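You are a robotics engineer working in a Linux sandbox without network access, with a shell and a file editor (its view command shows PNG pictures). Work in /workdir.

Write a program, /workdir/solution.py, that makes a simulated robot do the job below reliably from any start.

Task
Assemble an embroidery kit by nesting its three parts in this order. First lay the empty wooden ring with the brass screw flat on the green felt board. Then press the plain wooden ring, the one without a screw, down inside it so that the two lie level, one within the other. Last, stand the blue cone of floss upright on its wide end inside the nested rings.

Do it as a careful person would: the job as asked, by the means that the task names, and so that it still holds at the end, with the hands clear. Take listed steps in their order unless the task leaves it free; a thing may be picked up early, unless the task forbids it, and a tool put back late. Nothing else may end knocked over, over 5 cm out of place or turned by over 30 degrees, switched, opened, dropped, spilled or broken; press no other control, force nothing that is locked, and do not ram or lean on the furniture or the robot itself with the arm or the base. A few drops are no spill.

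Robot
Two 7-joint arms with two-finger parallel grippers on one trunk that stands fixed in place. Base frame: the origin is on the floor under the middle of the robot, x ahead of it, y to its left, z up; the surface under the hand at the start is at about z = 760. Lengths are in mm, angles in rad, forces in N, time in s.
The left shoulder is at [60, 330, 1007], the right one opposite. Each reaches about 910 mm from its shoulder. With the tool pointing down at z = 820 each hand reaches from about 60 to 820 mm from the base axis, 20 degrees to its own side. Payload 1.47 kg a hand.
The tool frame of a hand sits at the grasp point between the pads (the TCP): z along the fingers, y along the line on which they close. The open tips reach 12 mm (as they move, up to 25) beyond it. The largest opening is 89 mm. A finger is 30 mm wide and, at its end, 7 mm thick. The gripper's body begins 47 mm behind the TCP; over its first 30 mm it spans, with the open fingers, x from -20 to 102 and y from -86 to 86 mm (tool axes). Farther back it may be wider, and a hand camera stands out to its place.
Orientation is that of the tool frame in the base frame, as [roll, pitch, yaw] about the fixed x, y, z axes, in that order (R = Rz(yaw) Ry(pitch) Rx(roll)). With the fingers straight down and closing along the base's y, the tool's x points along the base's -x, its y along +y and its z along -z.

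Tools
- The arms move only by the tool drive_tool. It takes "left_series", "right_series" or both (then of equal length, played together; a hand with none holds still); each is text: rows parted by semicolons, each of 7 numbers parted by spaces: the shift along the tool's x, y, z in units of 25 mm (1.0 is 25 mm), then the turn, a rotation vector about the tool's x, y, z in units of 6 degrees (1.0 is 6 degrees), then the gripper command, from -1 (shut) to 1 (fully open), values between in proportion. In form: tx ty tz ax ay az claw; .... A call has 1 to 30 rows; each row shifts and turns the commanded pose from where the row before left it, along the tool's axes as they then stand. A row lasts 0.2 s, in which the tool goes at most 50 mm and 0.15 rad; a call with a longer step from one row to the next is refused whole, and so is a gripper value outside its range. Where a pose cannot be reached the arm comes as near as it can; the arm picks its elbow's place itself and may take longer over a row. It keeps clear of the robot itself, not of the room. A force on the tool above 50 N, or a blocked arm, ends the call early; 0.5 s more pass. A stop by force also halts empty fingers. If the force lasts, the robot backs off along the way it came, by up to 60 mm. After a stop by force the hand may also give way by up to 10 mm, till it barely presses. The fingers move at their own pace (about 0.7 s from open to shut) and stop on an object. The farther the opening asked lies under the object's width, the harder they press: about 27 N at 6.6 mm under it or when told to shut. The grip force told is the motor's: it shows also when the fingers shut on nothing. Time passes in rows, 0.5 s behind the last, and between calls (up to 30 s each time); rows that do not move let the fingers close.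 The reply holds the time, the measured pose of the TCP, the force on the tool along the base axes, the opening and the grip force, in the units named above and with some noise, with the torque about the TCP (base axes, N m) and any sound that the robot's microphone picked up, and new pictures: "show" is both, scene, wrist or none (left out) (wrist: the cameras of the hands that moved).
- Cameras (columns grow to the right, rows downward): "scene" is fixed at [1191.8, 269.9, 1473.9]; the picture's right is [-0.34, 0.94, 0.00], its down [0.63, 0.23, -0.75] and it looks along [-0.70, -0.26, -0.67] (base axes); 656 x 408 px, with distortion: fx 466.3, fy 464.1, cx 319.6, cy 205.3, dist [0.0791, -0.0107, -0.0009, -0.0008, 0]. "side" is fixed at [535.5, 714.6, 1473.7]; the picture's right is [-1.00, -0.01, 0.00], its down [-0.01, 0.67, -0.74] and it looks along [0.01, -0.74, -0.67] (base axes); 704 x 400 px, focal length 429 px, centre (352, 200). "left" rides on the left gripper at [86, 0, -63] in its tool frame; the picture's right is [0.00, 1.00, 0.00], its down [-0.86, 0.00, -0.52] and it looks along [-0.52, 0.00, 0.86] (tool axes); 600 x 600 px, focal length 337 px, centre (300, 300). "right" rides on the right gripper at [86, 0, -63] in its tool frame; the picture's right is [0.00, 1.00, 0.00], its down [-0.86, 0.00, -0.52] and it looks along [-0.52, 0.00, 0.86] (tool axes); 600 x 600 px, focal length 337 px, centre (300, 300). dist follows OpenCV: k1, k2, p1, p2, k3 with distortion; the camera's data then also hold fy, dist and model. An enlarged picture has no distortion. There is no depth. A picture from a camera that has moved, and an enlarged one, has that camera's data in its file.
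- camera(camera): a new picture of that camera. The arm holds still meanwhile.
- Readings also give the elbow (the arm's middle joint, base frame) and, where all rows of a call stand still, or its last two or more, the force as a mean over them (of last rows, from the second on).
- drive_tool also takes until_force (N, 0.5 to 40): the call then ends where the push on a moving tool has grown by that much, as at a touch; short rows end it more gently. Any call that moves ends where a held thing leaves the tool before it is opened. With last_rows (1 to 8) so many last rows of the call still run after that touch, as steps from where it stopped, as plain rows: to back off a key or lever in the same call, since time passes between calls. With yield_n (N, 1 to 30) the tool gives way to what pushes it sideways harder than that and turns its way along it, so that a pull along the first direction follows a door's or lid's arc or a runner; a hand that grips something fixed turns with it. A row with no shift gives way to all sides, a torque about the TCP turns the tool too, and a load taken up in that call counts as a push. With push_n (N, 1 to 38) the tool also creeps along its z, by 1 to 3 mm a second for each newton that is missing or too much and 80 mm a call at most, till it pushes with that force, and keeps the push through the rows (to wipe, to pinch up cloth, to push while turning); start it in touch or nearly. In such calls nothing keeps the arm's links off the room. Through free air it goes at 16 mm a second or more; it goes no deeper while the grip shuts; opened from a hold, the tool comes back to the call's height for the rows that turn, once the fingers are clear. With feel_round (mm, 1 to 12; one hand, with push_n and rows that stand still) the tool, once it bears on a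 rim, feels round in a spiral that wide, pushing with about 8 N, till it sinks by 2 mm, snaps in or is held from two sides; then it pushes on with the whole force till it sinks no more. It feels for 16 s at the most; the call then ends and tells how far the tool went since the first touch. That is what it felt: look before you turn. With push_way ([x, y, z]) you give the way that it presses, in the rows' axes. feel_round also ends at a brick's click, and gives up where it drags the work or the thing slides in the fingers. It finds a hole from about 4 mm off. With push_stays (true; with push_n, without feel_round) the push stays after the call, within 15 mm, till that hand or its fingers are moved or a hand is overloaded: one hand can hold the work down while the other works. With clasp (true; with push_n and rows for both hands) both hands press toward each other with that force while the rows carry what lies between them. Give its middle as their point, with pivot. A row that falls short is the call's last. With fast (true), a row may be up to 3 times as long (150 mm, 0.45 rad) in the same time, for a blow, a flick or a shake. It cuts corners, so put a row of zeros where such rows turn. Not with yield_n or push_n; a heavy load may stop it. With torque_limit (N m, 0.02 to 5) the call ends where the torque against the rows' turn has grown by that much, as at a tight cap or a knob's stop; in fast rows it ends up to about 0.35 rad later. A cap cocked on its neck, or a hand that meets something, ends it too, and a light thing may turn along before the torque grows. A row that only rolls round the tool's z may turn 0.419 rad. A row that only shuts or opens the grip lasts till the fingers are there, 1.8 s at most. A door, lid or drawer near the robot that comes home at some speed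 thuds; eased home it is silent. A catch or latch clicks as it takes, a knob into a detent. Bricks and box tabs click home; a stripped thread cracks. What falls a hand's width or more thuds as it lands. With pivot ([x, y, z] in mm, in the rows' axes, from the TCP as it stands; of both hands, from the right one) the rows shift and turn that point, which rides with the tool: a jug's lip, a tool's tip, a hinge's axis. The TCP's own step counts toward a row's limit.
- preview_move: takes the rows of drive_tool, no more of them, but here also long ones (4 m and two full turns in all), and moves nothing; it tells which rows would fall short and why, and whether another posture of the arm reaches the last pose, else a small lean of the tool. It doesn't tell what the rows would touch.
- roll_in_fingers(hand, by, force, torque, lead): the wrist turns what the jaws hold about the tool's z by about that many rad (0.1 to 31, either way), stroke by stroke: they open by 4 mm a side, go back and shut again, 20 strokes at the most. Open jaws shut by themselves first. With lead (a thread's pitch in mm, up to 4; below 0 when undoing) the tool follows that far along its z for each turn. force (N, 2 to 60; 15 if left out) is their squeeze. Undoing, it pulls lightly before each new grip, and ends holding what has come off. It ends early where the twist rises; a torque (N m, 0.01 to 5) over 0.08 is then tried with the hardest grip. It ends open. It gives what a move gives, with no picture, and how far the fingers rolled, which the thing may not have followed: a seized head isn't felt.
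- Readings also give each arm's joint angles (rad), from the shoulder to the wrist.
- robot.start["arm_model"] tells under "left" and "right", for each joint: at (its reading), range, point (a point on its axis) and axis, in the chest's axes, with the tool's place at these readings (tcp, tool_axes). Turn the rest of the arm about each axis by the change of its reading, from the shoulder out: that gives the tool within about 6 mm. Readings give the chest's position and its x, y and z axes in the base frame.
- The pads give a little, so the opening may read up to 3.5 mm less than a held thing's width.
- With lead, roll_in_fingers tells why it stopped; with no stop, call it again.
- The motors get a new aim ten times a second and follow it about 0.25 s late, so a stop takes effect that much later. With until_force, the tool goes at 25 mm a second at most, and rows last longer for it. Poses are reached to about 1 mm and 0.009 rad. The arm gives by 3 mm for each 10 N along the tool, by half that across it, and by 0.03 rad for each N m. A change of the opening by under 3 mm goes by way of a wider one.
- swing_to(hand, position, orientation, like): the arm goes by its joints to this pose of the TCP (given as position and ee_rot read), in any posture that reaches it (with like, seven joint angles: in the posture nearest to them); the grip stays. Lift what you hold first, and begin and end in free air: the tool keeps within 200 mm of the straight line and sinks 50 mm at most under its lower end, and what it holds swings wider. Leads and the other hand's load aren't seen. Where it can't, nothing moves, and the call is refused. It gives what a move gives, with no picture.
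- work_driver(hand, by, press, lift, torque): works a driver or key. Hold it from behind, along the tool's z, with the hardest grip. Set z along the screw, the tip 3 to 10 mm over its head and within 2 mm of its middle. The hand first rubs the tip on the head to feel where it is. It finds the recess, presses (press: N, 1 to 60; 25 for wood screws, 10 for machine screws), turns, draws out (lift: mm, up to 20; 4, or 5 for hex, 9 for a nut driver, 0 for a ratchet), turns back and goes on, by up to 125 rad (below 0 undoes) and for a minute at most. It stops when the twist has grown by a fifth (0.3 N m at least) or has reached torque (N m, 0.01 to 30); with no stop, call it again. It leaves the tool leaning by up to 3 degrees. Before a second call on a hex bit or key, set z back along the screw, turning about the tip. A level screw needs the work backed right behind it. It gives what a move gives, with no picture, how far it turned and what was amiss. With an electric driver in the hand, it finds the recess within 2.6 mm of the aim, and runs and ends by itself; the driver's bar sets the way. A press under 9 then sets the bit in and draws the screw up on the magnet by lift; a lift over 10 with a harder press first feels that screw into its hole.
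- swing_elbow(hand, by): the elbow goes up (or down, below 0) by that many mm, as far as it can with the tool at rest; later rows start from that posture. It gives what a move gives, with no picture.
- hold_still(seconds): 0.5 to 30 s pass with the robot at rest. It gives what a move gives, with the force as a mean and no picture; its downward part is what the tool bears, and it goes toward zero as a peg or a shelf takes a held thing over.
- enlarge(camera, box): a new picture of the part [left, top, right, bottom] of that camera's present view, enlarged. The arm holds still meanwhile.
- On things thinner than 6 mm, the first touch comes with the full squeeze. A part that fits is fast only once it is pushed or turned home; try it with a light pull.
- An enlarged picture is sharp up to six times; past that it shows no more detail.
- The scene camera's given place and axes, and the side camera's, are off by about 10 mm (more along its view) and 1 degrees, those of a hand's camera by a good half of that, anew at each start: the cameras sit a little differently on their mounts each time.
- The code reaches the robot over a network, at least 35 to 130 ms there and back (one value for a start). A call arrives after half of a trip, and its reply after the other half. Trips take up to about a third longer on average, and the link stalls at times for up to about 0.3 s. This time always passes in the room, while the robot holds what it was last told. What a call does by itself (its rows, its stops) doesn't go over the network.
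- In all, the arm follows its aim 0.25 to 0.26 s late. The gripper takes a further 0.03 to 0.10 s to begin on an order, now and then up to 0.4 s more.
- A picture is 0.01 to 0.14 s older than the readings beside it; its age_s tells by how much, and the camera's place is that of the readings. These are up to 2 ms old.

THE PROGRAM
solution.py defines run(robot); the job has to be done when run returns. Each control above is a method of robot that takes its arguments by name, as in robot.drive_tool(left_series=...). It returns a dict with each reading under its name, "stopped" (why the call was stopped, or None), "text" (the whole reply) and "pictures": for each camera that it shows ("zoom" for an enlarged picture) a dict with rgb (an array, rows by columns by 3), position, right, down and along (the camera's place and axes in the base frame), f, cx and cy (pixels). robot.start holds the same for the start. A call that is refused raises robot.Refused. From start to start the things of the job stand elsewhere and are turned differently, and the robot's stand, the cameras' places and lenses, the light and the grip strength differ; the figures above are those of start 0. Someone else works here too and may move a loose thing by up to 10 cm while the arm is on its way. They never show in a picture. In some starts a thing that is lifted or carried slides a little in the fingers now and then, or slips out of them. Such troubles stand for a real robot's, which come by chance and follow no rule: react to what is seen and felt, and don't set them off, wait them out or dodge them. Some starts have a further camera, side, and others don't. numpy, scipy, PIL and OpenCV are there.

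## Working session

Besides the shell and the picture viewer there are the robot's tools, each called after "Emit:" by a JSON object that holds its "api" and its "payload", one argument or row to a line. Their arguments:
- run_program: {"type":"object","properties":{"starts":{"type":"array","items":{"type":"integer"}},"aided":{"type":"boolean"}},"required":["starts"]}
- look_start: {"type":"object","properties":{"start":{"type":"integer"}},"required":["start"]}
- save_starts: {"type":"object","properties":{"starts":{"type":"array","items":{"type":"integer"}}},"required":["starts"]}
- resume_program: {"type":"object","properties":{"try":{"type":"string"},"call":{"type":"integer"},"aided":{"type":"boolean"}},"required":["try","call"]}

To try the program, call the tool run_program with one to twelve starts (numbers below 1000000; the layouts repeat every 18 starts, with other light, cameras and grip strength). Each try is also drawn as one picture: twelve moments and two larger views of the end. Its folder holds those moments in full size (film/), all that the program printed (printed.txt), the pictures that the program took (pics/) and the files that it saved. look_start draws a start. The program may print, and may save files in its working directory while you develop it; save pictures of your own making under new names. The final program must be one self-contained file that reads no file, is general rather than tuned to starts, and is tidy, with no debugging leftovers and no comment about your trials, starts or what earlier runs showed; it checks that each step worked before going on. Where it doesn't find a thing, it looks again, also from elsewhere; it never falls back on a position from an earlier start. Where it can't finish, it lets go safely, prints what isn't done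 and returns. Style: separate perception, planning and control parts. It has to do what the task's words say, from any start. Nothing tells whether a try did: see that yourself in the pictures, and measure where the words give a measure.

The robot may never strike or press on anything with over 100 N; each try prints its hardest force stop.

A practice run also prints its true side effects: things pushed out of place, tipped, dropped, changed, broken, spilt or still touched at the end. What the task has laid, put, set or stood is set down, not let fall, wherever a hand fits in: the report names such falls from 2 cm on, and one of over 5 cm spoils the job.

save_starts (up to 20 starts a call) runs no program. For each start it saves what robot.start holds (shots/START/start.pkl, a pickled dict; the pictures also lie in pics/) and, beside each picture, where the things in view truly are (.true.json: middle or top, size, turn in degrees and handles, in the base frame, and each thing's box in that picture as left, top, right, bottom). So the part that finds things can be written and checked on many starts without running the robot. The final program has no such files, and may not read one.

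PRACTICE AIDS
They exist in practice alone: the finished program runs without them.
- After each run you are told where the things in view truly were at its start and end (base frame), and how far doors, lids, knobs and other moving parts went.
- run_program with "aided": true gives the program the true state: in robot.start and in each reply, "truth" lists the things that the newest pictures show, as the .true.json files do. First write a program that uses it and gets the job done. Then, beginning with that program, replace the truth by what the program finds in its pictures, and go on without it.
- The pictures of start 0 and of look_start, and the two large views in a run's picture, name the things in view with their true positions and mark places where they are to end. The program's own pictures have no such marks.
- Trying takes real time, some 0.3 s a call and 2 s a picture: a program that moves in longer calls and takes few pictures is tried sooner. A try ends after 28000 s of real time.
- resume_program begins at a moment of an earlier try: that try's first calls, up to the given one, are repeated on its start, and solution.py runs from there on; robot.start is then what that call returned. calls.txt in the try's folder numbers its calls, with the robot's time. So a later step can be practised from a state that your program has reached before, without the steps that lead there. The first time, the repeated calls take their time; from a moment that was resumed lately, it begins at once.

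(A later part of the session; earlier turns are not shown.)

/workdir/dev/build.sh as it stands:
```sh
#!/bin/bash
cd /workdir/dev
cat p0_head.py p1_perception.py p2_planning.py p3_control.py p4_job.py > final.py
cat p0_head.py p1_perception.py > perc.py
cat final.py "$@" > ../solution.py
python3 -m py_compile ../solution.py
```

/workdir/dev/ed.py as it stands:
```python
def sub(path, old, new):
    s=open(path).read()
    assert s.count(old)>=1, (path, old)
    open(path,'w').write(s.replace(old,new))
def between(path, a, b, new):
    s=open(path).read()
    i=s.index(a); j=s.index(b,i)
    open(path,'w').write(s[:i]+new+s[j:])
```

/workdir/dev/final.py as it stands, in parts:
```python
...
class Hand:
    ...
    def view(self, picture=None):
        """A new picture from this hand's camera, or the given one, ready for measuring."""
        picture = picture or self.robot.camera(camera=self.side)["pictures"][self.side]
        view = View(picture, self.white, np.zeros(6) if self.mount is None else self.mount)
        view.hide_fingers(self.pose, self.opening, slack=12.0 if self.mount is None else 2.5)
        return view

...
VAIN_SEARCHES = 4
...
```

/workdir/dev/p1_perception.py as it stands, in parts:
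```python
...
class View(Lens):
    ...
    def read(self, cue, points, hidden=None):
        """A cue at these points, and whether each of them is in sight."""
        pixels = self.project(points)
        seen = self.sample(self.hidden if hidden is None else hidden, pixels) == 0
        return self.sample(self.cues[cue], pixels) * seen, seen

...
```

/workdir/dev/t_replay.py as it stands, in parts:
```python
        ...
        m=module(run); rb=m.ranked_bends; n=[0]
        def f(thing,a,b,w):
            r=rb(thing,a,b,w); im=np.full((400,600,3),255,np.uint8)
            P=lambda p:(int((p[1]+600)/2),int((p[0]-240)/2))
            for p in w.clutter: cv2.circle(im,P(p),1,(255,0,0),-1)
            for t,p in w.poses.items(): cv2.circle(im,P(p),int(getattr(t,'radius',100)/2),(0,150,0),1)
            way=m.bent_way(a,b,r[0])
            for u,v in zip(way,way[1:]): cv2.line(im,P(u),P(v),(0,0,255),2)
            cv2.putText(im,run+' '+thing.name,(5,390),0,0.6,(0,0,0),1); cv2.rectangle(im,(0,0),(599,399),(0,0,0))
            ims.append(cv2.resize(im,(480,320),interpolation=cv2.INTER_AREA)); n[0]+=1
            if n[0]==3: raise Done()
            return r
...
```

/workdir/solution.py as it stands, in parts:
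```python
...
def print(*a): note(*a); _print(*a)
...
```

Emit:
{"api": "run_program", "payload": {
  "starts": [8,2,5,10,13,17]
}}

```text
start 8: the program ran to its end; ended at 374 s after 176 calls; force stops 0; side effects: none; picture: runs/040_start8/film.png
truly, at the start (base frame, mm): outer hoop ring middle [447.0, 260.0, 765.0], turned -142.0 degrees; felt bead board middle [708.0, -92.0, 764.0], turned 94.0 degrees; inner hoop ring middle [456.0, -334.0, 765.0], turned -113.0 degrees; outer ring top [472.0, 285.0, 760.0], turned -142.0 degrees; floss cone middle [665.0, 233.0, 808.0], turned 94.0 degrees; outer ring screw middle [512.0, 221.0, 765.0], turned to 0.0 degrees (shut 0.0, open 2880.0); outer ring half middle [506.0, 311.0, 765.0], turned to 0.0 degrees (shut 0.0, open 3.0)
truly, at the end (base frame, mm): outer hoop ring middle [684.0, -115.0, 773.0], turned -145.0 degrees; felt bead board middle [708.0, -92.0, 764.0], turned 94.0 degrees; inner hoop ring middle [709.0, -91.0, 773.0], turned -115.0 degrees; outer ring top [709.0, -91.0, 768.0], turned -145.0 degrees; floss cone middle [709.0, -93.0, 816.0], turned -28.0 degrees; winder crank middle [684.0, -680.0, 823.0], turned to 0.0 degrees (shut 0.0, open 360.0)
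truly, parts that move: outer ring screw turns from 0 (shut) to 2880 (open) degrees: 0 at the start, 0 to 0 on the way, 0 at the end; outer ring half turns from 0 (shut) to 3 (open) degrees: 0 at the start, 0 to 0 on the way, 0 at the end; winder crank turns from 0 (shut) to 360 (open) degrees: 0 at the start, 0 to 0 on the way, 0 at the end; practice hoop screw turns from -360 (shut) to 0 (open) degrees: 0 at the start, 0 to 0 on the way, 0 at the end; hoop thumb screw turns from -360 (shut) to 360 (open) degrees: -0 at the start, -0 to -0 on the way, -0 at the end; winder chuck turns from 0 (shut) to 360 (open) degrees: 0 at the start, 0 to 0 on the way, 0 at the end
Setback: injected drop
The kit is assembled.

start 2: the program ran to its end; ended at 299 s after 150 calls; force stops 0; side effects: none; picture: runs/040_start2/film.png
truly, at the start (base frame, mm): outer hoop ring middle [425.0, 249.0, 765.0], turned -95.0 degrees; felt bead board middle [425.0, 13.0, 764.0], turned 151.0 degrees; inner hoop ring middle [447.0, -338.0, 765.0], turned -23.0 degrees; outer ring top [423.0, 284.0, 760.0], turned -95.0 degrees; floss cone middle [610.0, 376.0, 808.0], turned 92.0 degrees; outer ring half middle [426.0, 327.0, 765.0], turned to 0.0 degrees (shut 0.0, open 3.0); outer ring screw middle [497.0, 271.0, 765.0], turned to 0.0 degrees (shut 0.0, open 2880.0); linen cloth middle [736.0, 184.0, 764.0]; practice hoop middle [690.0, -248.0, 765.0], turned -70.0 degrees
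truly, at the end (base frame, mm): outer hoop ring middle [428.0, -21.0, 773.0], turned -94.0 degrees; felt bead board middle [425.0, 13.0, 764.0], turned 151.0 degrees; inner hoop ring middle [426.0, 14.0, 773.0], turned -23.0 degrees; outer ring top [426.0, 14.0, 768.0], turned -94.0 degrees; floss cone middle [426.0, 13.0, 816.0], turned 81.0 degrees; winder crank middle [634.0, -630.0, 823.0], turned to 0.0 degrees (shut 0.0, open 360.0); winder chuck middle [665.0, -530.0, 806.0], turned to 0.0 degrees (shut 0.0, open 360.0); floss cone middle [665.0, -420.0, 824.0], turned -90.0 degrees
truly, parts that move: outer ring half turns from 0 (shut) to 3 (open) degrees: 0 at the start, 0 to 0 on the way, 0 at the end; outer ring screw turns from 0 (shut) to 2880 (open) degrees: 0 at the start, 0 to 0 on the way, 0 at the end; winder crank turns from 0 (shut) to 360 (open) degrees: 0 at the start, 0 to 0 on the way, 0 at the end; winder chuck turns from 0 (shut) to 360 (open) degrees: 0 at the start, 0 to 0 on the way, 0 at the end; hoop thumb screw turns from -360 (shut) to 360 (open) degrees: -0 at the start, -0 to -0 on the way, -0 at the end; practice hoop screw turns from -360 (shut) to 0 (open) degrees: 0 at the start, 0 to 0 on the way, 0 at the end
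Setback: injected drop
The kit is assembled.

start 5: the program ran to its end; ended at 374 s after 173 calls; force stops 0; side effects: none; picture: runs/040_start5/film.png
truly, at the start (base frame, mm): outer hoop ring middle [430.0, 170.0, 765.0], turned -22.0 degrees; felt bead board middle [570.0, -20.0, 764.0], turned -90.0 degrees; inner hoop ring middle [403.0, -379.0, 765.0], turned -128.0 degrees; outer ring top [396.0, 179.0, 760.0], turned -22.0 degrees; floss cone middle [684.0, 371.0, 808.0], turned 25.0 degrees; outer ring screw middle [430.0, 246.0, 765.0], turned to 0.0 degrees (shut 0.0, open 2880.0); outer ring half middle [356.0, 195.0, 765.0], turned to 0.0 degrees (shut 0.0, open 3.0)
truly, at the end (base frame, mm): outer hoop ring middle [604.0, -31.0, 773.0], turned -25.0 degrees; felt bead board middle [570.0, -20.0, 764.0], turned -90.0 degrees; inner hoop ring middle [570.0, -22.0, 773.0], turned -124.0 degrees; outer ring top [570.0, -21.0, 768.0], turned -25.0 degrees; floss cone middle [571.0, -20.0, 816.0], turned -43.0 degrees; winder crank middle [634.0, -630.0, 823.0], turned to 0.0 degrees (shut 0.0, open 360.0); winder chuck middle [665.0, -530.0, 806.0], turned to 0.0 degrees (shut 0.0, open 360.0); floss cone middle [665.0, -420.0, 824.0], turned -90.0 degrees
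truly, parts that move: outer ring screw turns from 0 (shut) to 2880 (open) degrees: 0 at the start, 0 to 0 on the way, 0 at the end; outer ring half turns from 0 (shut) to 3 (open) degrees: 0 at the start, 0 to 0 on the way, 0 at the end; winder crank turns from 0 (shut) to 360 (open) degrees: 0 at the start, 0 to 0 on the way, 0 at the end; winder chuck turns from 0 (shut) to 360 (open) degrees: 0 at the start, 0 to 0 on the way, 0 at the end; hoop thumb screw turns from -360 (shut) to 360 (open) degrees: -0 at the start, -0 to -0 on the way, -0 at the end; practice hoop screw turns from -360 (shut) to 0 (open) degrees: 0 at the start, 0 to 0 on the way, 0 at the end
Setback: injected drop
The kit is assembled.

start 10: the program ran to its end; ended at 360 s after 171 calls; force stops 0; side effects: none; picture: runs/040_start10/film.png
truly, at the start (base frame, mm): outer hoop ring middle [488.0, 293.0, 765.0], turned -150.0 degrees; felt bead board middle [480.0, -29.0, 764.0], turned 5.0 degrees; inner hoop ring middle [530.0, -353.0, 765.0], turned 10.0 degrees; outer ring top [516.0, 315.0, 760.0], turned -150.0 degrees; floss cone middle [632.0, 430.0, 808.0], turned -52.0 degrees; outer ring half middle [553.0, 337.0, 765.0], turned to 0.0 degrees (shut 0.0, open 3.0); outer ring screw middle [548.0, 247.0, 765.0], turned to 0.0 degrees (shut 0.0, open 2880.0); linen cloth middle [786.0, 184.0, 764.0]
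truly, at the end (base frame, mm): outer hoop ring middle [449.0, -48.0, 773.0], turned -155.0 degrees; felt bead board middle [480.0, -29.0, 764.0], turned 5.0 degrees; inner hoop ring middle [478.0, -28.0, 773.0], turned 14.0 degrees; outer ring top [479.0, -29.0, 768.0], turned -155.0 degrees; floss cone middle [479.0, -29.0, 816.0], turned -65.0 degrees; winder crank middle [684.0, -630.0, 823.0], turned to 0.0 degrees (shut 0.0, open 360.0)
truly, parts that move: outer ring half turns from 0 (shut) to 3 (open) degrees: 0 at the start, 0 to 0 on the way, 0 at the end; outer ring screw turns from 0 (shut) to 2880 (open) degrees: 0 at the start, 0 to 0 on the way, 0 at the end; winder crank turns from 0 (shut) to 360 (open) degrees: 0 at the start, 0 to 0 on the way, 0 at the end; practice hoop screw turns from -360 (shut) to 0 (open) degrees: 0 at the start, 0 to 0 on the way, 0 at the end; hoop thumb screw turns from -360 (shut) to 360 (open) degrees: -0 at the start, -0 to -0 on the way, -0 at the end; winder chuck turns from 0 (shut) to 360 (open) degrees: 0 at the start, 0 to 0 on the way, 0 at the end
Setback: injected drop
The kit is assembled.

start 13: the program ran to its end; ended at 339 s after 202 calls; force stops 0; side effects: none; picture: runs/040_start13/film.png
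truly, at the start (base frame, mm): outer hoop ring middle [577.0, 394.0, 765.0], turned 66.0 degrees; felt bead board middle [523.0, 87.0, 764.0], turned 50.0 degrees; inner hoop ring middle [496.0, -158.0, 765.0], turned -34.0 degrees; outer ring top [567.0, 360.0, 760.0], turned 66.0 degrees; floss cone middle [774.0, 432.0, 808.0], turned -31.0 degrees; outer ring screw middle [502.0, 397.0, 765.0], turned to 0.0 degrees (shut 0.0, open 2880.0); outer ring half middle [549.0, 320.0, 765.0], turned to 0.0 degrees (shut 0.0, open 3.0)
truly, at the end (base frame, mm): outer hoop ring middle [532.0, 122.0, 773.0], turned 69.0 degrees; felt bead board middle [523.0, 87.0, 764.0], turned 50.0 degrees; inner hoop ring middle [523.0, 88.0, 773.0], turned -49.0 degrees; outer ring top [524.0, 88.0, 768.0], turned 69.0 degrees; floss cone middle [524.0, 87.0, 816.0], turned -35.0 degrees
truly, parts that move: outer ring screw turns from 0 (shut) to 2880 (open) degrees: 0 at the start, 0 to 0 on the way, 0 at the end; outer ring half turns from 0 (shut) to 3 (open) degrees: 0 at the start, 0 to 0 on the way, 0 at the end; hoop thumb screw turns from -360 (shut) to 360 (open) degrees: -0 at the start, -0 to -0 on the way, -0 at the end; practice hoop screw turns from -360 (shut) to 0 (open) degrees: 0 at the start, 0 to 0 on the way, 0 at the end
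Setback: the plain ring has left the fingers
Setback: injected drop
Setback: injected drop
The kit is assembled.

start 17: the program ran to its end; ended at 392 s after 187 calls; force stops 0; side effects: none; picture: runs/040_start17/film.png
truly, at the start (base frame, mm): outer hoop ring middle [510.0, 217.0, 765.0], turned -89.0 degrees; felt bead board middle [504.0, -51.0, 764.0], turned 93.0 degrees; inner hoop ring middle [440.0, -381.0, 765.0], turned -76.0 degrees; outer ring top [504.0, 252.0, 760.0], turned -89.0 degrees; floss cone middle [579.0, 338.0, 808.0], turned -31.0 degrees; outer ring half middle [503.0, 295.0, 765.0], turned to 0.0 degrees (shut 0.0, open 3.0); outer ring screw middle [579.0, 247.0, 765.0], turned to 0.0 degrees (shut 0.0, open 2880.0); practice hoop middle [690.0, -298.0, 765.0], turned -70.0 degrees; linen cloth middle [736.0, 134.0, 764.0]; butter floss skein middle [792.0, 254.0, 766.0], turned -90.0 degrees
truly, at the end (base frame, mm): outer hoop ring middle [448.0, -92.0, 773.0], turned -91.0 degrees; felt bead board middle [444.0, -58.0, 764.0], turned 92.0 degrees; inner hoop ring middle [443.0, -58.0, 773.0], turned -77.0 degrees; outer ring top [444.0, -57.0, 768.0], turned -91.0 degrees; floss cone middle [444.0, -59.0, 816.0], turned -3.0 degrees; winder crank middle [634.0, -680.0, 823.0], turned to 0.0 degrees (shut 0.0, open 360.0); winder chuck middle [665.0, -580.0, 806.0], turned to 0.0 degrees (shut 0.0, open 360.0); floss cone middle [665.0, -470.0, 824.0], turned -90.0 degrees
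truly, parts that move: outer ring half turns from 0 (shut) to 3 (open) degrees: 0 at the start, 0 to 0 on the way, 0 at the end; outer ring screw turns from 0 (shut) to 2880 (open) degrees: 0 at the start, 0 to 0 on the way, 0 at the end; winder crank turns from 0 (shut) to 360 (open) degrees: 0 at the start, 0 to 0 on the way, 0 at the end; winder chuck turns from 0 (shut) to 360 (open) degrees: 0 at the start, 0 to 0 on the way, 0 at the end; hoop thumb screw turns from -360 (shut) to 360 (open) degrees: -0 at the start, -0 to -0 on the way, 0 at the end; practice hoop screw turns from -360 (shut) to 0 (open) degrees: 0 at the start, 0 to 0 on the way, 0 at the end
Setback: injected drop
The kit is assembled.
```

```bash
cd /workdir/runs; for s in 8 2 5 10 13 17; do echo "=== $s"; grep -E "INJECT|move_lying|pick_cone|Setback|cpu" 040_start$s/notes.txt | cut -c1-130 | head -26; done; cd ../dev; python3 t_replay.py 040_start8 040_start2 040_start10 040_start17
```

```text
=== 8
[106] pick_cone [665.69 232.54 823.9    0.    -0.3    1.11]
[112] INJECT drop [706.6  246.5  839.3   -0.23   0.67   1.04]
[113] Setback: injected drop
[143] pick_cone [709.25 267.71 785.22   0.     0.     1.31]
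[149] move_lying_cone True
[159] pick_cone [446.6   -3.55 788.9   -0.    -0.35  -2.37]
[176] cpu 60
=== 2
[105] pick_cone [610.6  375.74 823.8    0.    -0.3   -4.45]
[111] INJECT drop [670.   315.2  838.4   -0.03   0.71  -4.47]
[112] Setback: injected drop
[134] pick_cone [662.74 335.54 786.01   0.     1.05  -4.48]
[150] cpu 52
=== 5
[106] pick_cone [683.79 370.68 823.8    0.    -0.3    1.39]
[113] INJECT drop [697.9  320.1  840.4   -0.11   0.69   1.38]
[114] Setback: injected drop
[141] pick_cone [710.5  339.77 785.12   0.     0.     1.35]
[147] move_lying_cone True
[157] pick_cone [398.97  -3.63 788.8    0.    -0.35  -2.6 ]
[173] cpu 56
=== 10
[105] pick_cone [631.64 429.98 824.     0.    -0.3    1.39]
[112] INJECT drop [714.   310.1  840.2   -0.32   0.64   1.27]
[113] Setback: injected drop
[140] pick_cone [730.28 329.92 789.    -0.    -0.35   1.34]
[146] move_lying_cone True
[156] pick_cone [443.6  135.02 789.    -0.    -0.35  -2.15]
[171] cpu 60
=== 13
[68] Setback: the plain ring has left the fingers
[126] pick_cone [774.34 432.92 823.9    0.    -0.45  -0.41]
[142] INJECT drop [726.6   10.6  861.5    0.01  -0.45  -0.53]
[143] Setback: injected drop
[159] pick_cone [725.93   7.84 823.9    0.    -0.45  -0.59]
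[171] INJECT drop [702.4  136.8  897.2   -0.01  -0.47  -0.56]
[172] Setback: injected drop
[187] pick_cone [701.93 137.85 823.9    0.    -0.3   -0.64]
[202] cpu 56
=== 17
[120] pick_cone [579.45 336.91 823.8    0.    -0.3    1.08]
[128] INJECT drop [694.1  182.5  839.3   -0.45   0.59   1.12]
[129] Setback: injected drop
[156] pick_cone [717.91 201.54 792.97  -0.34   0.01   1.28]
[162] move_lying_cone True
[172] pick_cone [402.83  89.17 788.8   -0.    -0.35  -2.24]
[187] cpu 76Traceback (most recent call last):
  File "/workdir/dev/t_replay.py", line 33, in <module>
    try: m.run(Replay(run))
         ~~~~~^^^^^^^^^^^^^
  File "<string>", line 1658, in run
  File "<string>", line 1650, in assemble
  File "<string>", line 1638, in attempt
  File "<string>", line 1629, in advance
  File "<string>", line 1566, in lay_outer
  File "<string>", line 1446, in fetch
  File "<string>", line 1389, in plan
  File "<string>", line 1389, in <genexpr>
  File "<string>", line 1027, in transfers
TypeError: f() missing 1 required positional argument: 'w'
```

```bash
cd /workdir/dev; wc -l p?_*.py final.py; sed -i 's/def f(thing,a,b,w)/def f(a,b,w)/; s/r=rb(thing,a,b,w)/r=rb(a,b,w)/; s/run+. .+thing.name/run/' t_replay.py; python3 t_replay.py 040_start8 040_start2 040_start10 040_start17; grep -c "^def \|^class " final.py; grep "^def \|^class " final.py | sort | uniq -d
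```

```text
   256 p0_head.py
   507 p1_perception.py
   325 p2_planning.py
   148 p3_control.py
   424 p4_job.py
  1660 final.py
  3320 total
83
```

View /tmp/map.png

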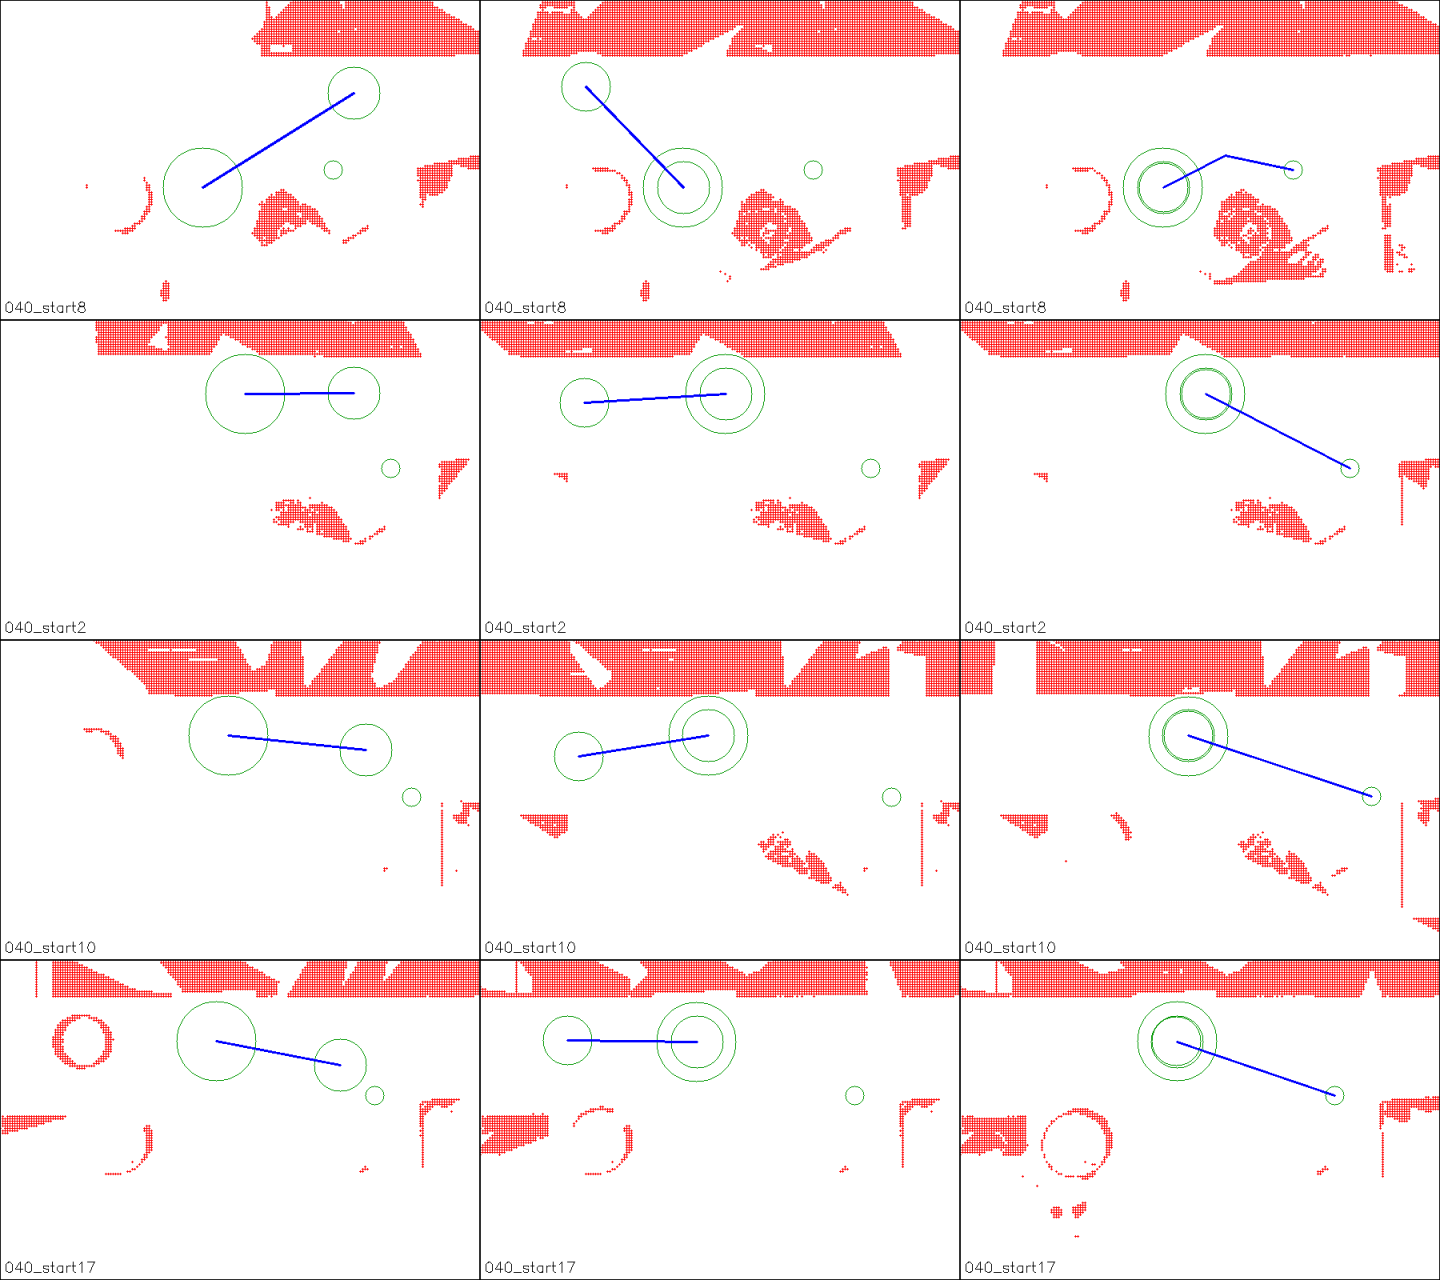

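```bash
cd /workdir/dev; ./build.sh; diff good_038.py final.py | grep -v '^<' | head -260; python3 -m pyflakes final.py 2>&1 | head; awk 'length>115' final.py; grep -n -i "start[ _][0-9]\|trial\|debug\|open(\|pickle\|truth" final.py
```

```text
16a17
> from scipy.spatial import KDTree
32a34,37
> class Lost(Setback):
>     """A search of the whole table came to nothing."""
> 
> 
78a84,87
> def is_lying(cone):
>     return slant(cone) > 0.8
> 
> 
199a209
>     clutter: np.ndarray = field(default_factory=lambda: np.zeros((0, 3)))   # points that are not bare table
263a274
> STILL_LYING = [20, 20, 6, 0, 0.1, 0.3]
540a552
>     A short arc fits any ring at some slant, so a slanted ring has to be mostly in the picture.
551c563,564
---
>             in_picture = view.read("wood", ring.circle(fit.pose))[1].mean()
>             if fit.holds(55, 0.6) and in_picture > 0.7 and could_rest(ring, fit.pose, world):
591,604c604,617
---
>     def wood_share(pose):
>         wood, seen = view.read("wood", ring.circle(pose), hidden)
>         return wood.sum() / max(seen.sum(), 50)
> 
>     fits = [fit_edges(view, ring, guess, LOOSE, (8, 5, 3), hidden)]
>     if fits[0].share < 0.8:
>         leans, axis = np.linspace(-0.5, 0.5, 21), axes_of(guess)[:, 2]
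>         for turn in (-0.2, 0.0, 0.2):
>             swings = [rotation([*lean, 0.0]) @ rotation(turn * UP) for lean in itertools.product(leans, leans)]
>             swung = [make_pose(grip_point + swing @ (guess[:3] - grip_point) + rise * UP, 0.0,
>                                lean_towards(swing @ axis)) for swing in swings for rise in (-4.0, 0.0, 3.0)]
>             fits.append(fit_edges(view, ring, max(swung, key=wood_share), LOOSE, (16, 10, 5, 3), hidden))
>     best = max((fit for fit in fits if fit.holds(45, 0.5)), key=lambda fit: fit.share, default=None)
>     return best and best.pose
655,656c668,672
---
>     """Misfit and pose of the cone, be it upright, leaning on an edge or lying; or None.
> 
>     A patch that is partly out of sight counts as a lying cone only where one is known to lie.
>     """
>     found, known = [], world.poses.get(CONE)
657a674,675
>         if known is not None and is_lying(known) and 0.3 < blob.free.mean() < 1:
>             found.append(blob.fit(lambda c: known + np.tanh(c) * STILL_LYING, 6))
724a743,755
> def find_clutter(view, world):
>     """The points of the table that are neither bare nor under the kit. Unseen ones stay as they were."""
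>     hidden = view.hiding(world.others(None))
>     points = map_points(6.0, world.table).reshape(-1, 3)
>     bare, seen = view.read("bare", points, hidden)
>     points = np.vstack([points[seen & (bare < 0.5)], world.clutter[~view.read("bare", world.clutter, hidden)[1]]])
>     for thing, pose in world.poses.items():
>         inside = (BOARD.margin(pose, points) if thing is BOARD else
>                   thing.radius - np.linalg.norm((points - pose[:3])[:, :2], axis=1))
>         points = points[inside < -25]
>     return points
> 
> 
744a776,777
> BENDS = (0.0, 60.0, -60.0, 120.0, -120.0)
> CLUTTER_GAP = 80.0                          # wanted between clutter and the middle of a carried thing
826c859
---
>     route: list                             # the stops in the air
834,837d866
910a940
>     axis = axes_of(pose)[:, 2]
912,915c942,954
---
>     yaws = bearing(axis) + np.pi * np.arange(-4, 5)
>     leans = [*itertools.product((0.35, -0.95, -1.05), [0.0]), *itertools.product((0.0, -0.5), (0.0, 0.35, -0.35))]
>     for yaw, (tilt, roll) in itertools.product(yaws[(low < yaws) & (yaws < high)], leans):
>         axes = rotation(roll * axis) @ axes_of(make_pose(np.zeros(3), yaw, (0.0, -tilt)))
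>         tool = pose_from(CONE.along(pose, 52.0), axes, yaw)
>         yield abs(tilt) + 2 * abs(roll), raised_clear(tool, (36, 50, LYING_CONE_OPENING), world, CONE)
> 
> 
> def pick_cost(arm, pick, world):
>     """What a pick costs for straining the arm, and for being like those that have failed."""
>     return arm.strain(pick) + sum(apart(pick, miss) < 35 and abs(wrap(pick[5] - miss[5])) < 0.5
>                                   for miss in world.misses)
> 
916a956,959
> def bent_way(start, end, bend):
>     """The corners of a way whose middle lies this far to the left of the straight line."""
>     left = np.cross(UP, heading(bearing(end[:3] - start[:3])))
>     return [start, shifted((start + end) / 2, bend * left), end] if bend else [start, end]
918,919c961,978
---
> 
> def ranked_bends(start, end, world):
>     """The bends that a way may have: first those that keep off clutter, and of them the least."""
>     nearest = KDTree(world.clutter[:, :2])
> 
>     def crowding(a, b):
>         gaps = nearest.query(np.linspace(a[:2], b[:2], 30))[0]
>         return np.maximum(CLUTTER_GAP - gaps, 0).mean() * apart(a, b)
> 
>     def cost(bend):
>         way = bent_way(make_pose(start[:3]), make_pose(end[:3]), bend)
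>         return sum(map(crowding, way, way[1:])) + 30 * abs(bend)
> 
>     return sorted(BENDS, key=cost)
> 
> 
> def routes(thing, start, end, bends):
>     """Ways through the air: with each of the bends, and lastly over the top of the cone.
923,928c982,986
---
>     for bend in bends:
>         way = bent_way(start, end, bend)[:-1]
>         length = apart(way[-1], end)
>         pauses = [left for left in CONE_PAUSES if thing is CONE and left < length - 20]
>         yield [*way, *(end + (way[-1] - end) * left / length for left in pauses), end]
956,957c1014
---
>         cost += 0.15 * abs(pick[5] - yaw_now) + pick_cost(arm, pick, world)
970c1027,1028
---
>     bends = ranked_bends(pose, target, world)
>     for wanted, detours in ((30.0, 2), (8.0, len(bends)), (4.0, None)):
977c1035
---
>             for route in itertools.islice(routes(thing, start, end, bends), detours):
979c1037,1038
---
>                 if (max(map(arm.strain, tools)) < np.inf
>                         and cone_clearance([pick, *tools, place], grip, thing, world) > wanted):
984a1044,1054
> def lying_transfers(arm, target, world):
>     """Ways for this arm to bring the lying cone to the target without standing it up, the best first."""
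>     options = [(cost + pick_cost(arm, pick, world), pick) for cost, pick in cone_picks(arm, world)]
>     for cost, pick in sorted(options, key=lambda option: option[0]):
>         turn = bearing(target[:3] - arm.shoulder) - bearing(pick[:3] - arm.shoulder)
>         place = make_pose([*target[:2], pick[2]], pick[5] + turn, pick[3:5])
>         lifted, over = (shifted(tool, CARRY_HEIGHT * UP) for tool in (pick, place))
>         if cost < np.inf:
>             yield Transfer(pick, lifted, [over], [above(pick, world.table), pick, lifted, over, place])
> 
> 
1171a1242
> VAIN_SEARCHES = 4
1247c1318
---
>         raise Lost("the felt board is not to be seen within reach")
1254a1326
>         world.clutter = find_clutter(view, world)
1276c1348
---
>         raise Lost(f"the {thing.name} is not to be seen within reach")
1357,1358c1429
---
>     def pick_up(self, hand, thing, transfer):
1364a1436,1439
> 
>     def carry(self, hand, thing, transfer):
>         """Pick the thing up and bring it over the place where it is to land."""
>         self.pick_up(hand, thing, transfer)
1383c1458,1459
---
>         places = handover_places([each.arm for each in self.hands.values()], places)
>         for place in places:
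1389c1465,1478
---
>         if not (thing is CONE and places and self.move_lying_cone(hand, places[0])):
>             raise Setback(f"the {thing.name} cannot be brought to its place")
> 
>     def move_lying_cone(self, hand, place):
>         """Bring a cone that lies too far off to be stood up to the place. False if that cannot be done."""
>         options = lying_transfers(hand.arm, place, self.world) if is_lying(self.world.poses[CONE]) else []
>         transfer = next((each for each in options if hand.reaches(each.path)), None)
>         if transfer is None:
>             return False
>         self.pick_up(hand, CONE, transfer)
>         hand.move(transfer.route[-1], CARRY_STEP)
>         hand.lower(CARRY_HEIGHT + 20)
>         self.let_go(hand, LYING_CONE_OPENING)
>         return True
1440a1530
>         self.vain_searches = 0
1550a1641
>             self.vain_searches += isinstance(setback, Lost)
1557c1648
---
>             if (smooth and not self.still_to_do()) or self.vain_searches == VAIN_SEARCHES:
python3.13: No module named pyflakes
```

```bash
cd /workdir/dev; cat > e7.py <<'EOF'
from ed import *
sub('p4_job.py','self.vain_searches == VAIN_SEARCHES','self.vain_searches >= VAIN_SEARCHES')
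sub('p1_perception.py','''    points = np.vstack([points[seen & (bare < 0.5)], world.clutter[~view.read("bare", world.clutter, hidden)[1]]])
''','''    seen_again = view.read("bare", world.clutter, hidden)[1]
    points = np.vstack([points[seen & (bare < 0.5)], world.clutter[~seen_again]])
''')
sub('p4_job.py','"""Bring a cone that lies too far off to be stood up to the place. False if that cannot be done."""','"""Bring a cone that cannot be stood up where it lies to the place. False if that fails too."""')
sub('p2_planning.py','BENDS = (0.0, 60.0, -60.0, 120.0, -120.0)\n','BENDS = (0.0, 60.0, -60.0, 120.0, -120.0)   # of a way through the air, to its left\n')
EOF
python3 e7.py; ./build.sh; cmp final.py ../solution.py && cp final.py good_041.py; md5sum ../solution.py; python3 - <<'EOF'
import ast,re
src=open('/workdir/solution.py').read(); t=ast.parse(src)
names=[n.name for n in ast.walk(t) if isinstance(n,(ast.FunctionDef,ast.ClassDef))]+[x.id for n in t.body if isinstance(n,ast.Assign) for x in ast.walk(n.targets[0]) if isinstance(x,ast.Name)]
print('unused:',[n for n in names if len(re.findall(r'\b'+n+r'\b',src))<2])
EOF
```

```text
e1e1c7e0566073fa1c03f1254c1e13f1  ../solution.py
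unused: []
```

Emit:
{"api": "run_program", "payload": {
  "starts": [504,505,506,507,508,509,510,511,512]
}}

```text
start 504: the program ran to its end; ended at 347 s after 183 calls; force stops 0; side effects: none; picture: runs/041_start504/film.png
truly, at the start (base frame, mm): outer hoop ring middle [548.0, 253.0, 765.0], turned -90.0 degrees; felt bead board middle [566.0, 9.0, 764.0], turned 16.0 degrees; inner hoop ring middle [503.0, -310.0, 765.0], turned -10.0 degrees; outer ring top [543.0, 288.0, 760.0], turned -90.0 degrees; floss cone middle [775.0, 360.0, 808.0], turned 7.0 degrees; outer ring half middle [543.0, 331.0, 765.0], turned to 0.0 degrees (shut 0.0, open 3.0); outer ring screw middle [618.0, 281.0, 765.0], turned to 0.0 degrees (shut 0.0, open 2880.0)
truly, at the end (base frame, mm): outer hoop ring middle [567.0, -25.0, 773.0], turned -98.0 degrees; felt bead board middle [567.0, 9.0, 764.0], turned 16.0 degrees; inner hoop ring middle [566.0, 10.0, 773.0], turned 44.0 degrees; outer ring top [567.0, 10.0, 768.0], turned -98.0 degrees; floss cone middle [568.0, 9.0, 816.0], turned 9.0 degrees
truly, parts that move: outer ring half turns from 0 (shut) to 3 (open) degrees: 0 at the start, 0 to 0 on the way, 0 at the end; outer ring screw turns from 0 (shut) to 2880 (open) degrees: 0 at the start, 0 to 0 on the way, 0 at the end; hoop thumb screw turns from -360 (shut) to 360 (open) degrees: -0 at the start, -0 to -0 on the way, -0 at the end; winder chuck turns from 0 (shut) to 360 (open) degrees: 0 at the start, 0 to 0 on the way, 0 at the end; practice hoop screw turns from -360 (shut) to 0 (open) degrees: 0 at the start, 0 to 0 on the way, 0 at the end
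Setback: the ring with the screw has left the fingers
Setback: the ring with the screw has left the fingers
Setback: the plain ring has left the fingers
The kit is assembled.

start 505: the program ran to its end; ended at 274 s after 139 calls; force stops 0; side effects: none; picture: runs/041_start505/film.png
truly, at the start (base frame, mm): outer hoop ring middle [538.0, 441.0, 765.0], turned 51.0 degrees; felt bead board middle [464.0, -28.0, 764.0], turned -20.0 degrees; inner hoop ring middle [448.0, -283.0, 765.0], turned 31.0 degrees; outer ring top [520.0, 411.0, 760.0], turned 51.0 degrees; floss cone middle [726.0, 358.0, 808.0], turned -149.0 degrees; outer ring half middle [493.0, 377.0, 765.0], turned to 0.0 degrees (shut 0.0, open 3.0); outer ring screw middle [466.0, 463.0, 765.0], turned to 0.0 degrees (shut 0.0, open 2880.0)
truly, at the end (base frame, mm): outer hoop ring middle [481.0, 4.0, 773.0], turned 55.0 degrees; felt bead board middle [464.0, -28.0, 764.0], turned -20.0 degrees; inner hoop ring middle [464.0, -28.0, 773.0], turned 34.0 degrees; outer ring top [465.0, -28.0, 768.0], turned 55.0 degrees; floss cone middle [465.0, -28.0, 816.0], turned -153.0 degrees; winder crank middle [684.0, -630.0, 823.0], turned to 0.0 degrees (shut 0.0, open 360.0)
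truly, parts that move: outer ring half turns from 0 (shut) to 3 (open) degrees: 0 at the start, 0 to 0 on the way, 0 at the end; outer ring screw turns from 0 (shut) to 2880 (open) degrees: 0 at the start, 0 to 0 on the way, 0 at the end; winder crank turns from 0 (shut) to 360 (open) degrees: 0 at the start, 0 to 0 on the way, 0 at the end; hoop thumb screw turns from -360 (shut) to 360 (open) degrees: -0 at the start, -0 to -0 on the way, -0 at the end; winder chuck turns from 0 (shut) to 360 (open) degrees: 0 at the start, 0 to 0 on the way, 0 at the end
Setback: the plain ring is no longer where it was
The kit is assembled.

start 506: the program ran to its end; ended at 282 s after 139 calls; force stops 0; side effects: none; picture: runs/041_start506/film.png
truly, at the start (base frame, mm): outer hoop ring middle [425.0, 249.0, 765.0], turned -94.0 degrees; felt bead board middle [425.0, 13.0, 764.0], turned 151.0 degrees; inner hoop ring middle [447.0, -338.0, 765.0], turned -23.0 degrees; outer ring top [423.0, 284.0, 760.0], turned -94.0 degrees; floss cone middle [610.0, 376.0, 808.0], turned 92.0 degrees; outer ring half middle [426.0, 327.0, 765.0], turned to 0.0 degrees (shut 0.0, open 3.0); outer ring screw middle [497.0, 271.0, 765.0], turned to 0.0 degrees (shut 0.0, open 2880.0); practice hoop middle [690.0, -248.0, 765.0], turned -70.0 degrees; practice hoop screw middle [767.0, -227.0, 765.0], turned to 0.0 degrees (shut -360.0, open 0.0); floss cone middle [665.0, -420.0, 824.0], turned -90.0 degrees
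truly, at the end (base frame, mm): outer hoop ring middle [428.0, -21.0, 773.0], turned -95.0 degrees; felt bead board middle [425.0, 13.0, 764.0], turned 151.0 degrees; inner hoop ring middle [425.0, 14.0, 773.0], turned -24.0 degrees; outer ring top [426.0, 14.0, 768.0], turned -95.0 degrees; floss cone middle [424.0, 16.0, 816.0], turned 96.0 degrees; winder crank middle [634.0, -630.0, 823.0], turned to 0.0 degrees (shut 0.0, open 360.0); winder chuck middle [665.0, -530.0, 806.0], turned to 0.0 degrees (shut 0.0, open 360.0); floss cone middle [665.0, -420.0, 824.0], turned -90.0 degrees
truly, parts that move: outer ring half turns from 0 (shut) to 3 (open) degrees: 0 at the start, 0 to 0 on the way, 0 at the end; outer ring screw turns from 0 (shut) to 2880 (open) degrees: 0 at the start, 0 to 0 on the way, 0 at the end; practice hoop screw turns from -360 (shut) to 0 (open) degrees: 0 at the start, 0 to 0 on the way, 0 at the end; winder crank turns from 0 (shut) to 360 (open) degrees: 0 at the start, 0 to 0 on the way, 0 at the end; winder chuck turns from 0 (shut) to 360 (open) degrees: 0 at the start, 0 to 0 on the way, 0 at the end; hoop thumb screw turns from -360 (shut) to 360 (open) degrees: -0 at the start, -0 to -0 on the way, -0 at the end
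Setback: the plain ring is no longer where it was
The kit is assembled.

start 507: the program ran to its end; ended at 244 s after 120 calls; force stops 0; side effects: none; picture: runs/041_start507/film.png
truly, at the start (base frame, mm): outer hoop ring middle [435.0, 75.0, 765.0], turned 162.0 degrees; felt bead board middle [447.0, -216.0, 764.0], turned -5.0 degrees; inner hoop ring middle [497.0, -490.0, 765.0], turned -121.0 degrees; outer ring top [470.0, 69.0, 760.0], turned 162.0 degrees; floss cone middle [663.0, 313.0, 808.0], turned 6.0 degrees; outer ring half middle [511.0, 56.0, 765.0], turned to 0.0 degrees (shut 0.0, open 3.0); outer ring screw middle [440.0, 0.0, 765.0], turned to 0.0 degrees (shut 0.0, open 2880.0); practice hoop middle [740.0, -348.0, 765.0], turned -70.0 degrees
truly, at the end (base frame, mm): outer hoop ring middle [414.0, -204.0, 773.0], turned 156.0 degrees; felt bead board middle [447.0, -216.0, 764.0], turned -5.0 degrees; inner hoop ring middle [447.0, -214.0, 773.0], turned -118.0 degrees; outer ring top [448.0, -214.0, 768.0], turned 156.0 degrees; floss cone middle [448.0, -215.0, 816.0], turned 5.0 degrees; outer ring screw middle [411.0, -280.0, 773.0], turned to 0.0 degrees (shut 0.0, open 2880.0); outer ring half middle [488.0, -231.0, 773.0], turned to 0.0 degrees (shut 0.0, open 3.0)
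truly, parts that move: outer ring half turns from 0 (shut) to 3 (open) degrees: 0 at the start, 0 to 0 on the way, 0 at the end; outer ring screw turns from 0 (shut) to 2880 (open) degrees: 0 at the start, 0 to 0 on the way, 0 at the end; hoop thumb screw turns from -360 (shut) to 360 (open) degrees: -0 at the start, -0 to -0 on the way, -0 at the end; winder chuck turns from 0 (shut) to 360 (open) degrees: 0 at the start, 0 to 0 on the way, 0 at the end; winder crank turns from 0 (shut) to 360 (open) degrees: 0 at the start, 0 to 0 on the way, 0 at the end
The kit is assembled.

start 508: the program ran to its end; ended at 251 s after 122 calls; force stops 0; side effects: none; picture: runs/041_start508/film.png
truly, at the start (base frame, mm): outer hoop ring middle [531.0, 279.0, 765.0], turned 50.0 degrees; felt bead board middle [480.0, -46.0, 764.0], turned 45.0 degrees; inner hoop ring middle [474.0, -358.0, 765.0], turned -29.0 degrees; outer ring top [512.0, 249.0, 760.0], turned 50.0 degrees; floss cone middle [700.0, 445.0, 808.0], turned 102.0 degrees; outer ring screw middle [459.0, 302.0, 765.0], turned to 0.0 degrees (shut 0.0, open 2880.0); outer ring half middle [484.0, 216.0, 765.0], turned to 0.0 degrees (shut 0.0, open 3.0); linen cloth middle [786.0, 184.0, 764.0]
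truly, at the end (base frame, mm): outer hoop ring middle [498.0, -14.0, 773.0], turned 52.0 degrees; felt bead board middle [480.0, -46.0, 764.0], turned 44.0 degrees; inner hoop ring middle [479.0, -44.0, 773.0], turned -25.0 degrees; outer ring top [480.0, -45.0, 768.0], turned 52.0 degrees; floss cone middle [480.0, -48.0, 816.0], turned 102.0 degrees; winder crank middle [684.0, -630.0, 823.0], turned to 0.0 degrees (shut 0.0, open 360.0)
truly, parts that move: outer ring screw turns from 0 (shut) to 2880 (open) degrees: 0 at the start, 0 to 0 on the way, 0 at the end; outer ring half turns from 0 (shut) to 3 (open) degrees: 0 at the start, 0 to 0 on the way, 0 at the end; winder crank turns from 0 (shut) to 360 (open) degrees: 0 at the start, 0 to 0 on the way, 0 at the end; hoop thumb screw turns from -360 (shut) to 360 (open) degrees: -0 at the start, -0 to -0 on the way, -0 at the end; winder chuck turns from 0 (shut) to 360 (open) degrees: 0 at the start, 0 to 0 on the way, 0 at the end
The kit is assembled.

start 509: the program ran to its end; ended at 246 s after 120 calls; force stops 0; side effects: none; picture: runs/041_start509/film.png
truly, at the start (base frame, mm): outer hoop ring middle [430.0, 170.0, 765.0], turned -22.0 degrees; felt bead board middle [570.0, -20.0, 764.0], turned -90.0 degrees; inner hoop ring middle [403.0, -379.0, 765.0], turned -128.0 degrees; outer ring top [396.0, 179.0, 760.0], turned -22.0 degrees; floss cone middle [684.0, 371.0, 808.0], turned 25.0 degrees; outer ring screw middle [430.0, 246.0, 765.0], turned to 0.0 degrees (shut 0.0, open 2880.0); outer ring half middle [356.0, 195.0, 765.0], turned to 0.0 degrees (shut 0.0, open 3.0); practice hoop middle [690.0, -248.0, 765.0], turned -70.0 degrees; linen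 cloth middle [736.0, 184.0, 764.0]; tiger embroidery hoop middle [764.0, 151.0, 767.0], turned -90.0 degrees; butter floss skein middle [792.0, 304.0, 766.0], turned -90.0 degrees; practice hoop screw middle [767.0, -227.0, 765.0], turned to 0.0 degrees (shut -360.0, open 0.0); floss cone middle [665.0, -420.0, 824.0], turned -90.0 degrees; hoop thumb screw middle [821.0, 175.0, 769.0], turned to -0.0 degrees (shut -360.0, open 360.0)
truly, at the end (base frame, mm): outer hoop ring middle [606.0, -31.0, 773.0], turned -24.0 degrees; felt bead board middle [570.0, -20.0, 764.0], turned -90.0 degrees; inner hoop ring middle [572.0, -21.0, 773.0], turned -124.0 degrees; outer ring top [572.0, -21.0, 768.0], turned -24.0 degrees; floss cone middle [573.0, -18.0, 816.0], turned 26.0 degrees; winder crank middle [634.0, -630.0, 823.0], turned to 0.0 degrees (shut 0.0, open 360.0); winder chuck middle [665.0, -530.0, 806.0], turned to 0.0 degrees (shut 0.0, open 360.0); floss cone middle [665.0, -420.0, 824.0], turned -90.0 degrees
truly, parts that move: outer ring screw turns from 0 (shut) to 2880 (open) degrees: 0 at the start, 0 to 0 on the way, 0 at the end; outer ring half turns from 0 (shut) to 3 (open) degrees: 0 at the start, 0 to 0 on the way, 0 at the end; practice hoop screw turns from -360 (shut) to 0 (open) degrees: 0 at the start, 0 to 0 on the way, 0 at the end; hoop thumb screw turns from -360 (shut) to 360 (open) degrees: -0 at the start, -0 to -0 on the way, -0 at the end; winder crank turns from 0 (shut) to 360 (open) degrees: 0 at the start, 0 to 0 on the way, 0 at the end; winder chuck turns from 0 (shut) to 360 (open) degrees: 0 at the start, 0 to 0 on the way, 0 at the end
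The kit is assembled.

start 510: the program ran to its end; ended at 243 s after 120 calls; force stops 0; side effects: none; picture: runs/041_start510/film.png
truly, at the start (base frame, mm): outer hoop ring middle [625.0, 296.0, 765.0], turned 159.0 degrees; felt bead board middle [555.0, 32.0, 764.0], turned 89.0 degrees; inner hoop ring middle [483.0, -380.0, 765.0], turned -87.0 degrees; outer ring top [659.0, 288.0, 760.0], turned 159.0 degrees; floss cone middle [764.0, 331.0, 808.0], turned 169.0 degrees; outer ring screw middle [626.0, 220.0, 765.0], turned to 0.0 degrees (shut 0.0, open 2880.0); outer ring half middle [699.0, 273.0, 765.0], turned to 0.0 degrees (shut 0.0, open 3.0)
truly, at the end (base frame, mm): outer hoop ring middle [522.0, 43.0, 773.0], turned 155.0 degrees; felt bead board middle [555.0, 32.0, 764.0], turned 89.0 degrees; inner hoop ring middle [555.0, 32.0, 773.0], turned -89.0 degrees; outer ring top [556.0, 32.0, 768.0], turned 155.0 degrees; floss cone middle [558.0, 31.0, 816.0], turned 153.0 degrees
truly, parts that move: outer ring screw turns from 0 (shut) to 2880 (open) degrees: 0 at the start, 0 to 0 on the way, 0 at the end; outer ring half turns from 0 (shut) to 3 (open) degrees: 0 at the start, 0 to 0 on the way, 0 at the end; hoop thumb screw turns from -360 (shut) to 360 (open) degrees: -0 at the start, -0 to -0 on the way, -0 at the end; winder chuck turns from 0 (shut) to 360 (open) degrees: 0 at the start, 0 to 0 on the way, 0 at the end; winder crank turns from 0 (shut) to 360 (open) degrees: 0 at the start, 0 to 0 on the way, 0 at the end
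The kit is assembled.

start 511: the program ran to its end; ended at 272 s after 139 calls; force stops 0; side effects: none; picture: runs/041_start511/film.png
truly, at the start (base frame, mm): outer hoop ring middle [502.0, 228.0, 765.0], turned 28.0 degrees; felt bead board middle [529.0, -43.0, 764.0], turned 171.0 degrees; inner hoop ring middle [546.0, -300.0, 765.0], turned 86.0 degrees; outer ring top [474.0, 207.0, 760.0], turned 28.0 degrees; floss cone middle [727.0, 271.0, 808.0], turned 114.0 degrees; outer ring screw middle [444.0, 276.0, 765.0], turned to 0.0 degrees (shut 0.0, open 2880.0); outer ring half middle [436.0, 186.0, 765.0], turned to 0.0 degrees (shut 0.0, open 3.0)
truly, at the end (base frame, mm): outer hoop ring middle [556.0, -24.0, 773.0], turned 27.0 degrees; felt bead board middle [529.0, -43.0, 764.0], turned 171.0 degrees; inner hoop ring middle [526.0, -44.0, 773.0], turned 91.0 degrees; outer ring top [527.0, -45.0, 768.0], turned 27.0 degrees; floss cone middle [528.0, -43.0, 816.0], turned 119.0 degrees
truly, parts that move: outer ring screw turns from 0 (shut) to 2880 (open) degrees: 0 at the start, 0 to 0 on the way, 0 at the end; outer ring half turns from 0 (shut) to 3 (open) degrees: 0 at the start, 0 to 0 on the way, 0 at the end; practice hoop screw turns from -360 (shut) to 0 (open) degrees: 0 at the start, 0 to 0 on the way, 0 at the end; hoop thumb screw turns from -360 (shut) to 360 (open) degrees: -0 at the start, -0 to -0 on the way, -0 at the end
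Setback: the fingers did not get hold of the plain ring
The kit is assembled.

start 512: the program ran to its end; ended at 371 s after 187 calls; force stops 0; side effects: none; picture: runs/041_start512/film.png
truly, at the start (base frame, mm): outer hoop ring middle [447.0, 260.0, 765.0], turned -142.0 degrees; felt bead board middle [708.0, -92.0, 764.0], turned 94.0 degrees; inner hoop ring middle [456.0, -334.0, 765.0], turned -112.0 degrees; outer ring top [472.0, 285.0, 760.0], turned -142.0 degrees; floss cone middle [665.0, 233.0, 808.0], turned 94.0 degrees; outer ring half middle [506.0, 312.0, 765.0], turned to 0.0 degrees (shut 0.0, open 3.0); outer ring screw middle [512.0, 221.0, 765.0], turned to 0.0 degrees (shut 0.0, open 2880.0); linen square middle [779.0, 595.0, 773.0]; wool pressing mat middle [775.0, 600.0, 766.0], turned -88.0 degrees; practice hoop middle [740.0, -298.0, 765.0], turned -70.0 degrees; linen cloth middle [786.0, 134.0, 764.0]; tiger embroidery hoop middle [814.0, 102.0, 767.0], turned -90.0 degrees; butter floss skein middle [842.0, 254.0, 766.0], turned -90.0 degrees
truly, at the end (base frame, mm): outer hoop ring middle [701.0, -126.0, 773.0], turned -113.0 degrees; felt bead board middle [708.0, -92.0, 764.0], turned 94.0 degrees; inner hoop ring middle [709.0, -92.0, 773.0], turned -115.0 degrees; outer ring top [710.0, -92.0, 768.0], turned -113.0 degrees; floss cone middle [711.0, -92.0, 816.0], turned 97.0 degrees; winder crank middle [684.0, -680.0, 823.0], turned to 0.0 degrees (shut 0.0, open 360.0)
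truly, parts that move: outer ring half turns from 0 (shut) to 3 (open) degrees: 0 at the start, 0 to 0 on the way, 0 at the end; outer ring screw turns from 0 (shut) to 2880 (open) degrees: 0 at the start, 0 to 0 on the way, 0 at the end; winder crank turns from 0 (shut) to 360 (open) degrees: 0 at the start, 0 to 0 on the way, 0 at the end; hoop thumb screw turns from -360 (shut) to 360 (open) degrees: -0 at the start, -0 to -0 on the way, -0 at the end; practice hoop screw turns from -360 (shut) to 0 (open) degrees: 0 at the start, 0 to 0 on the way, 0 at the end; winder chuck turns from 0 (shut) to 360 (open) degrees: 0 at the start, 0 to 0 on the way, 0 at the end
Setback: the ring with the screw is no longer where it was
Setback: the ring with the screw has left the fingers
The kit is assembled.
```

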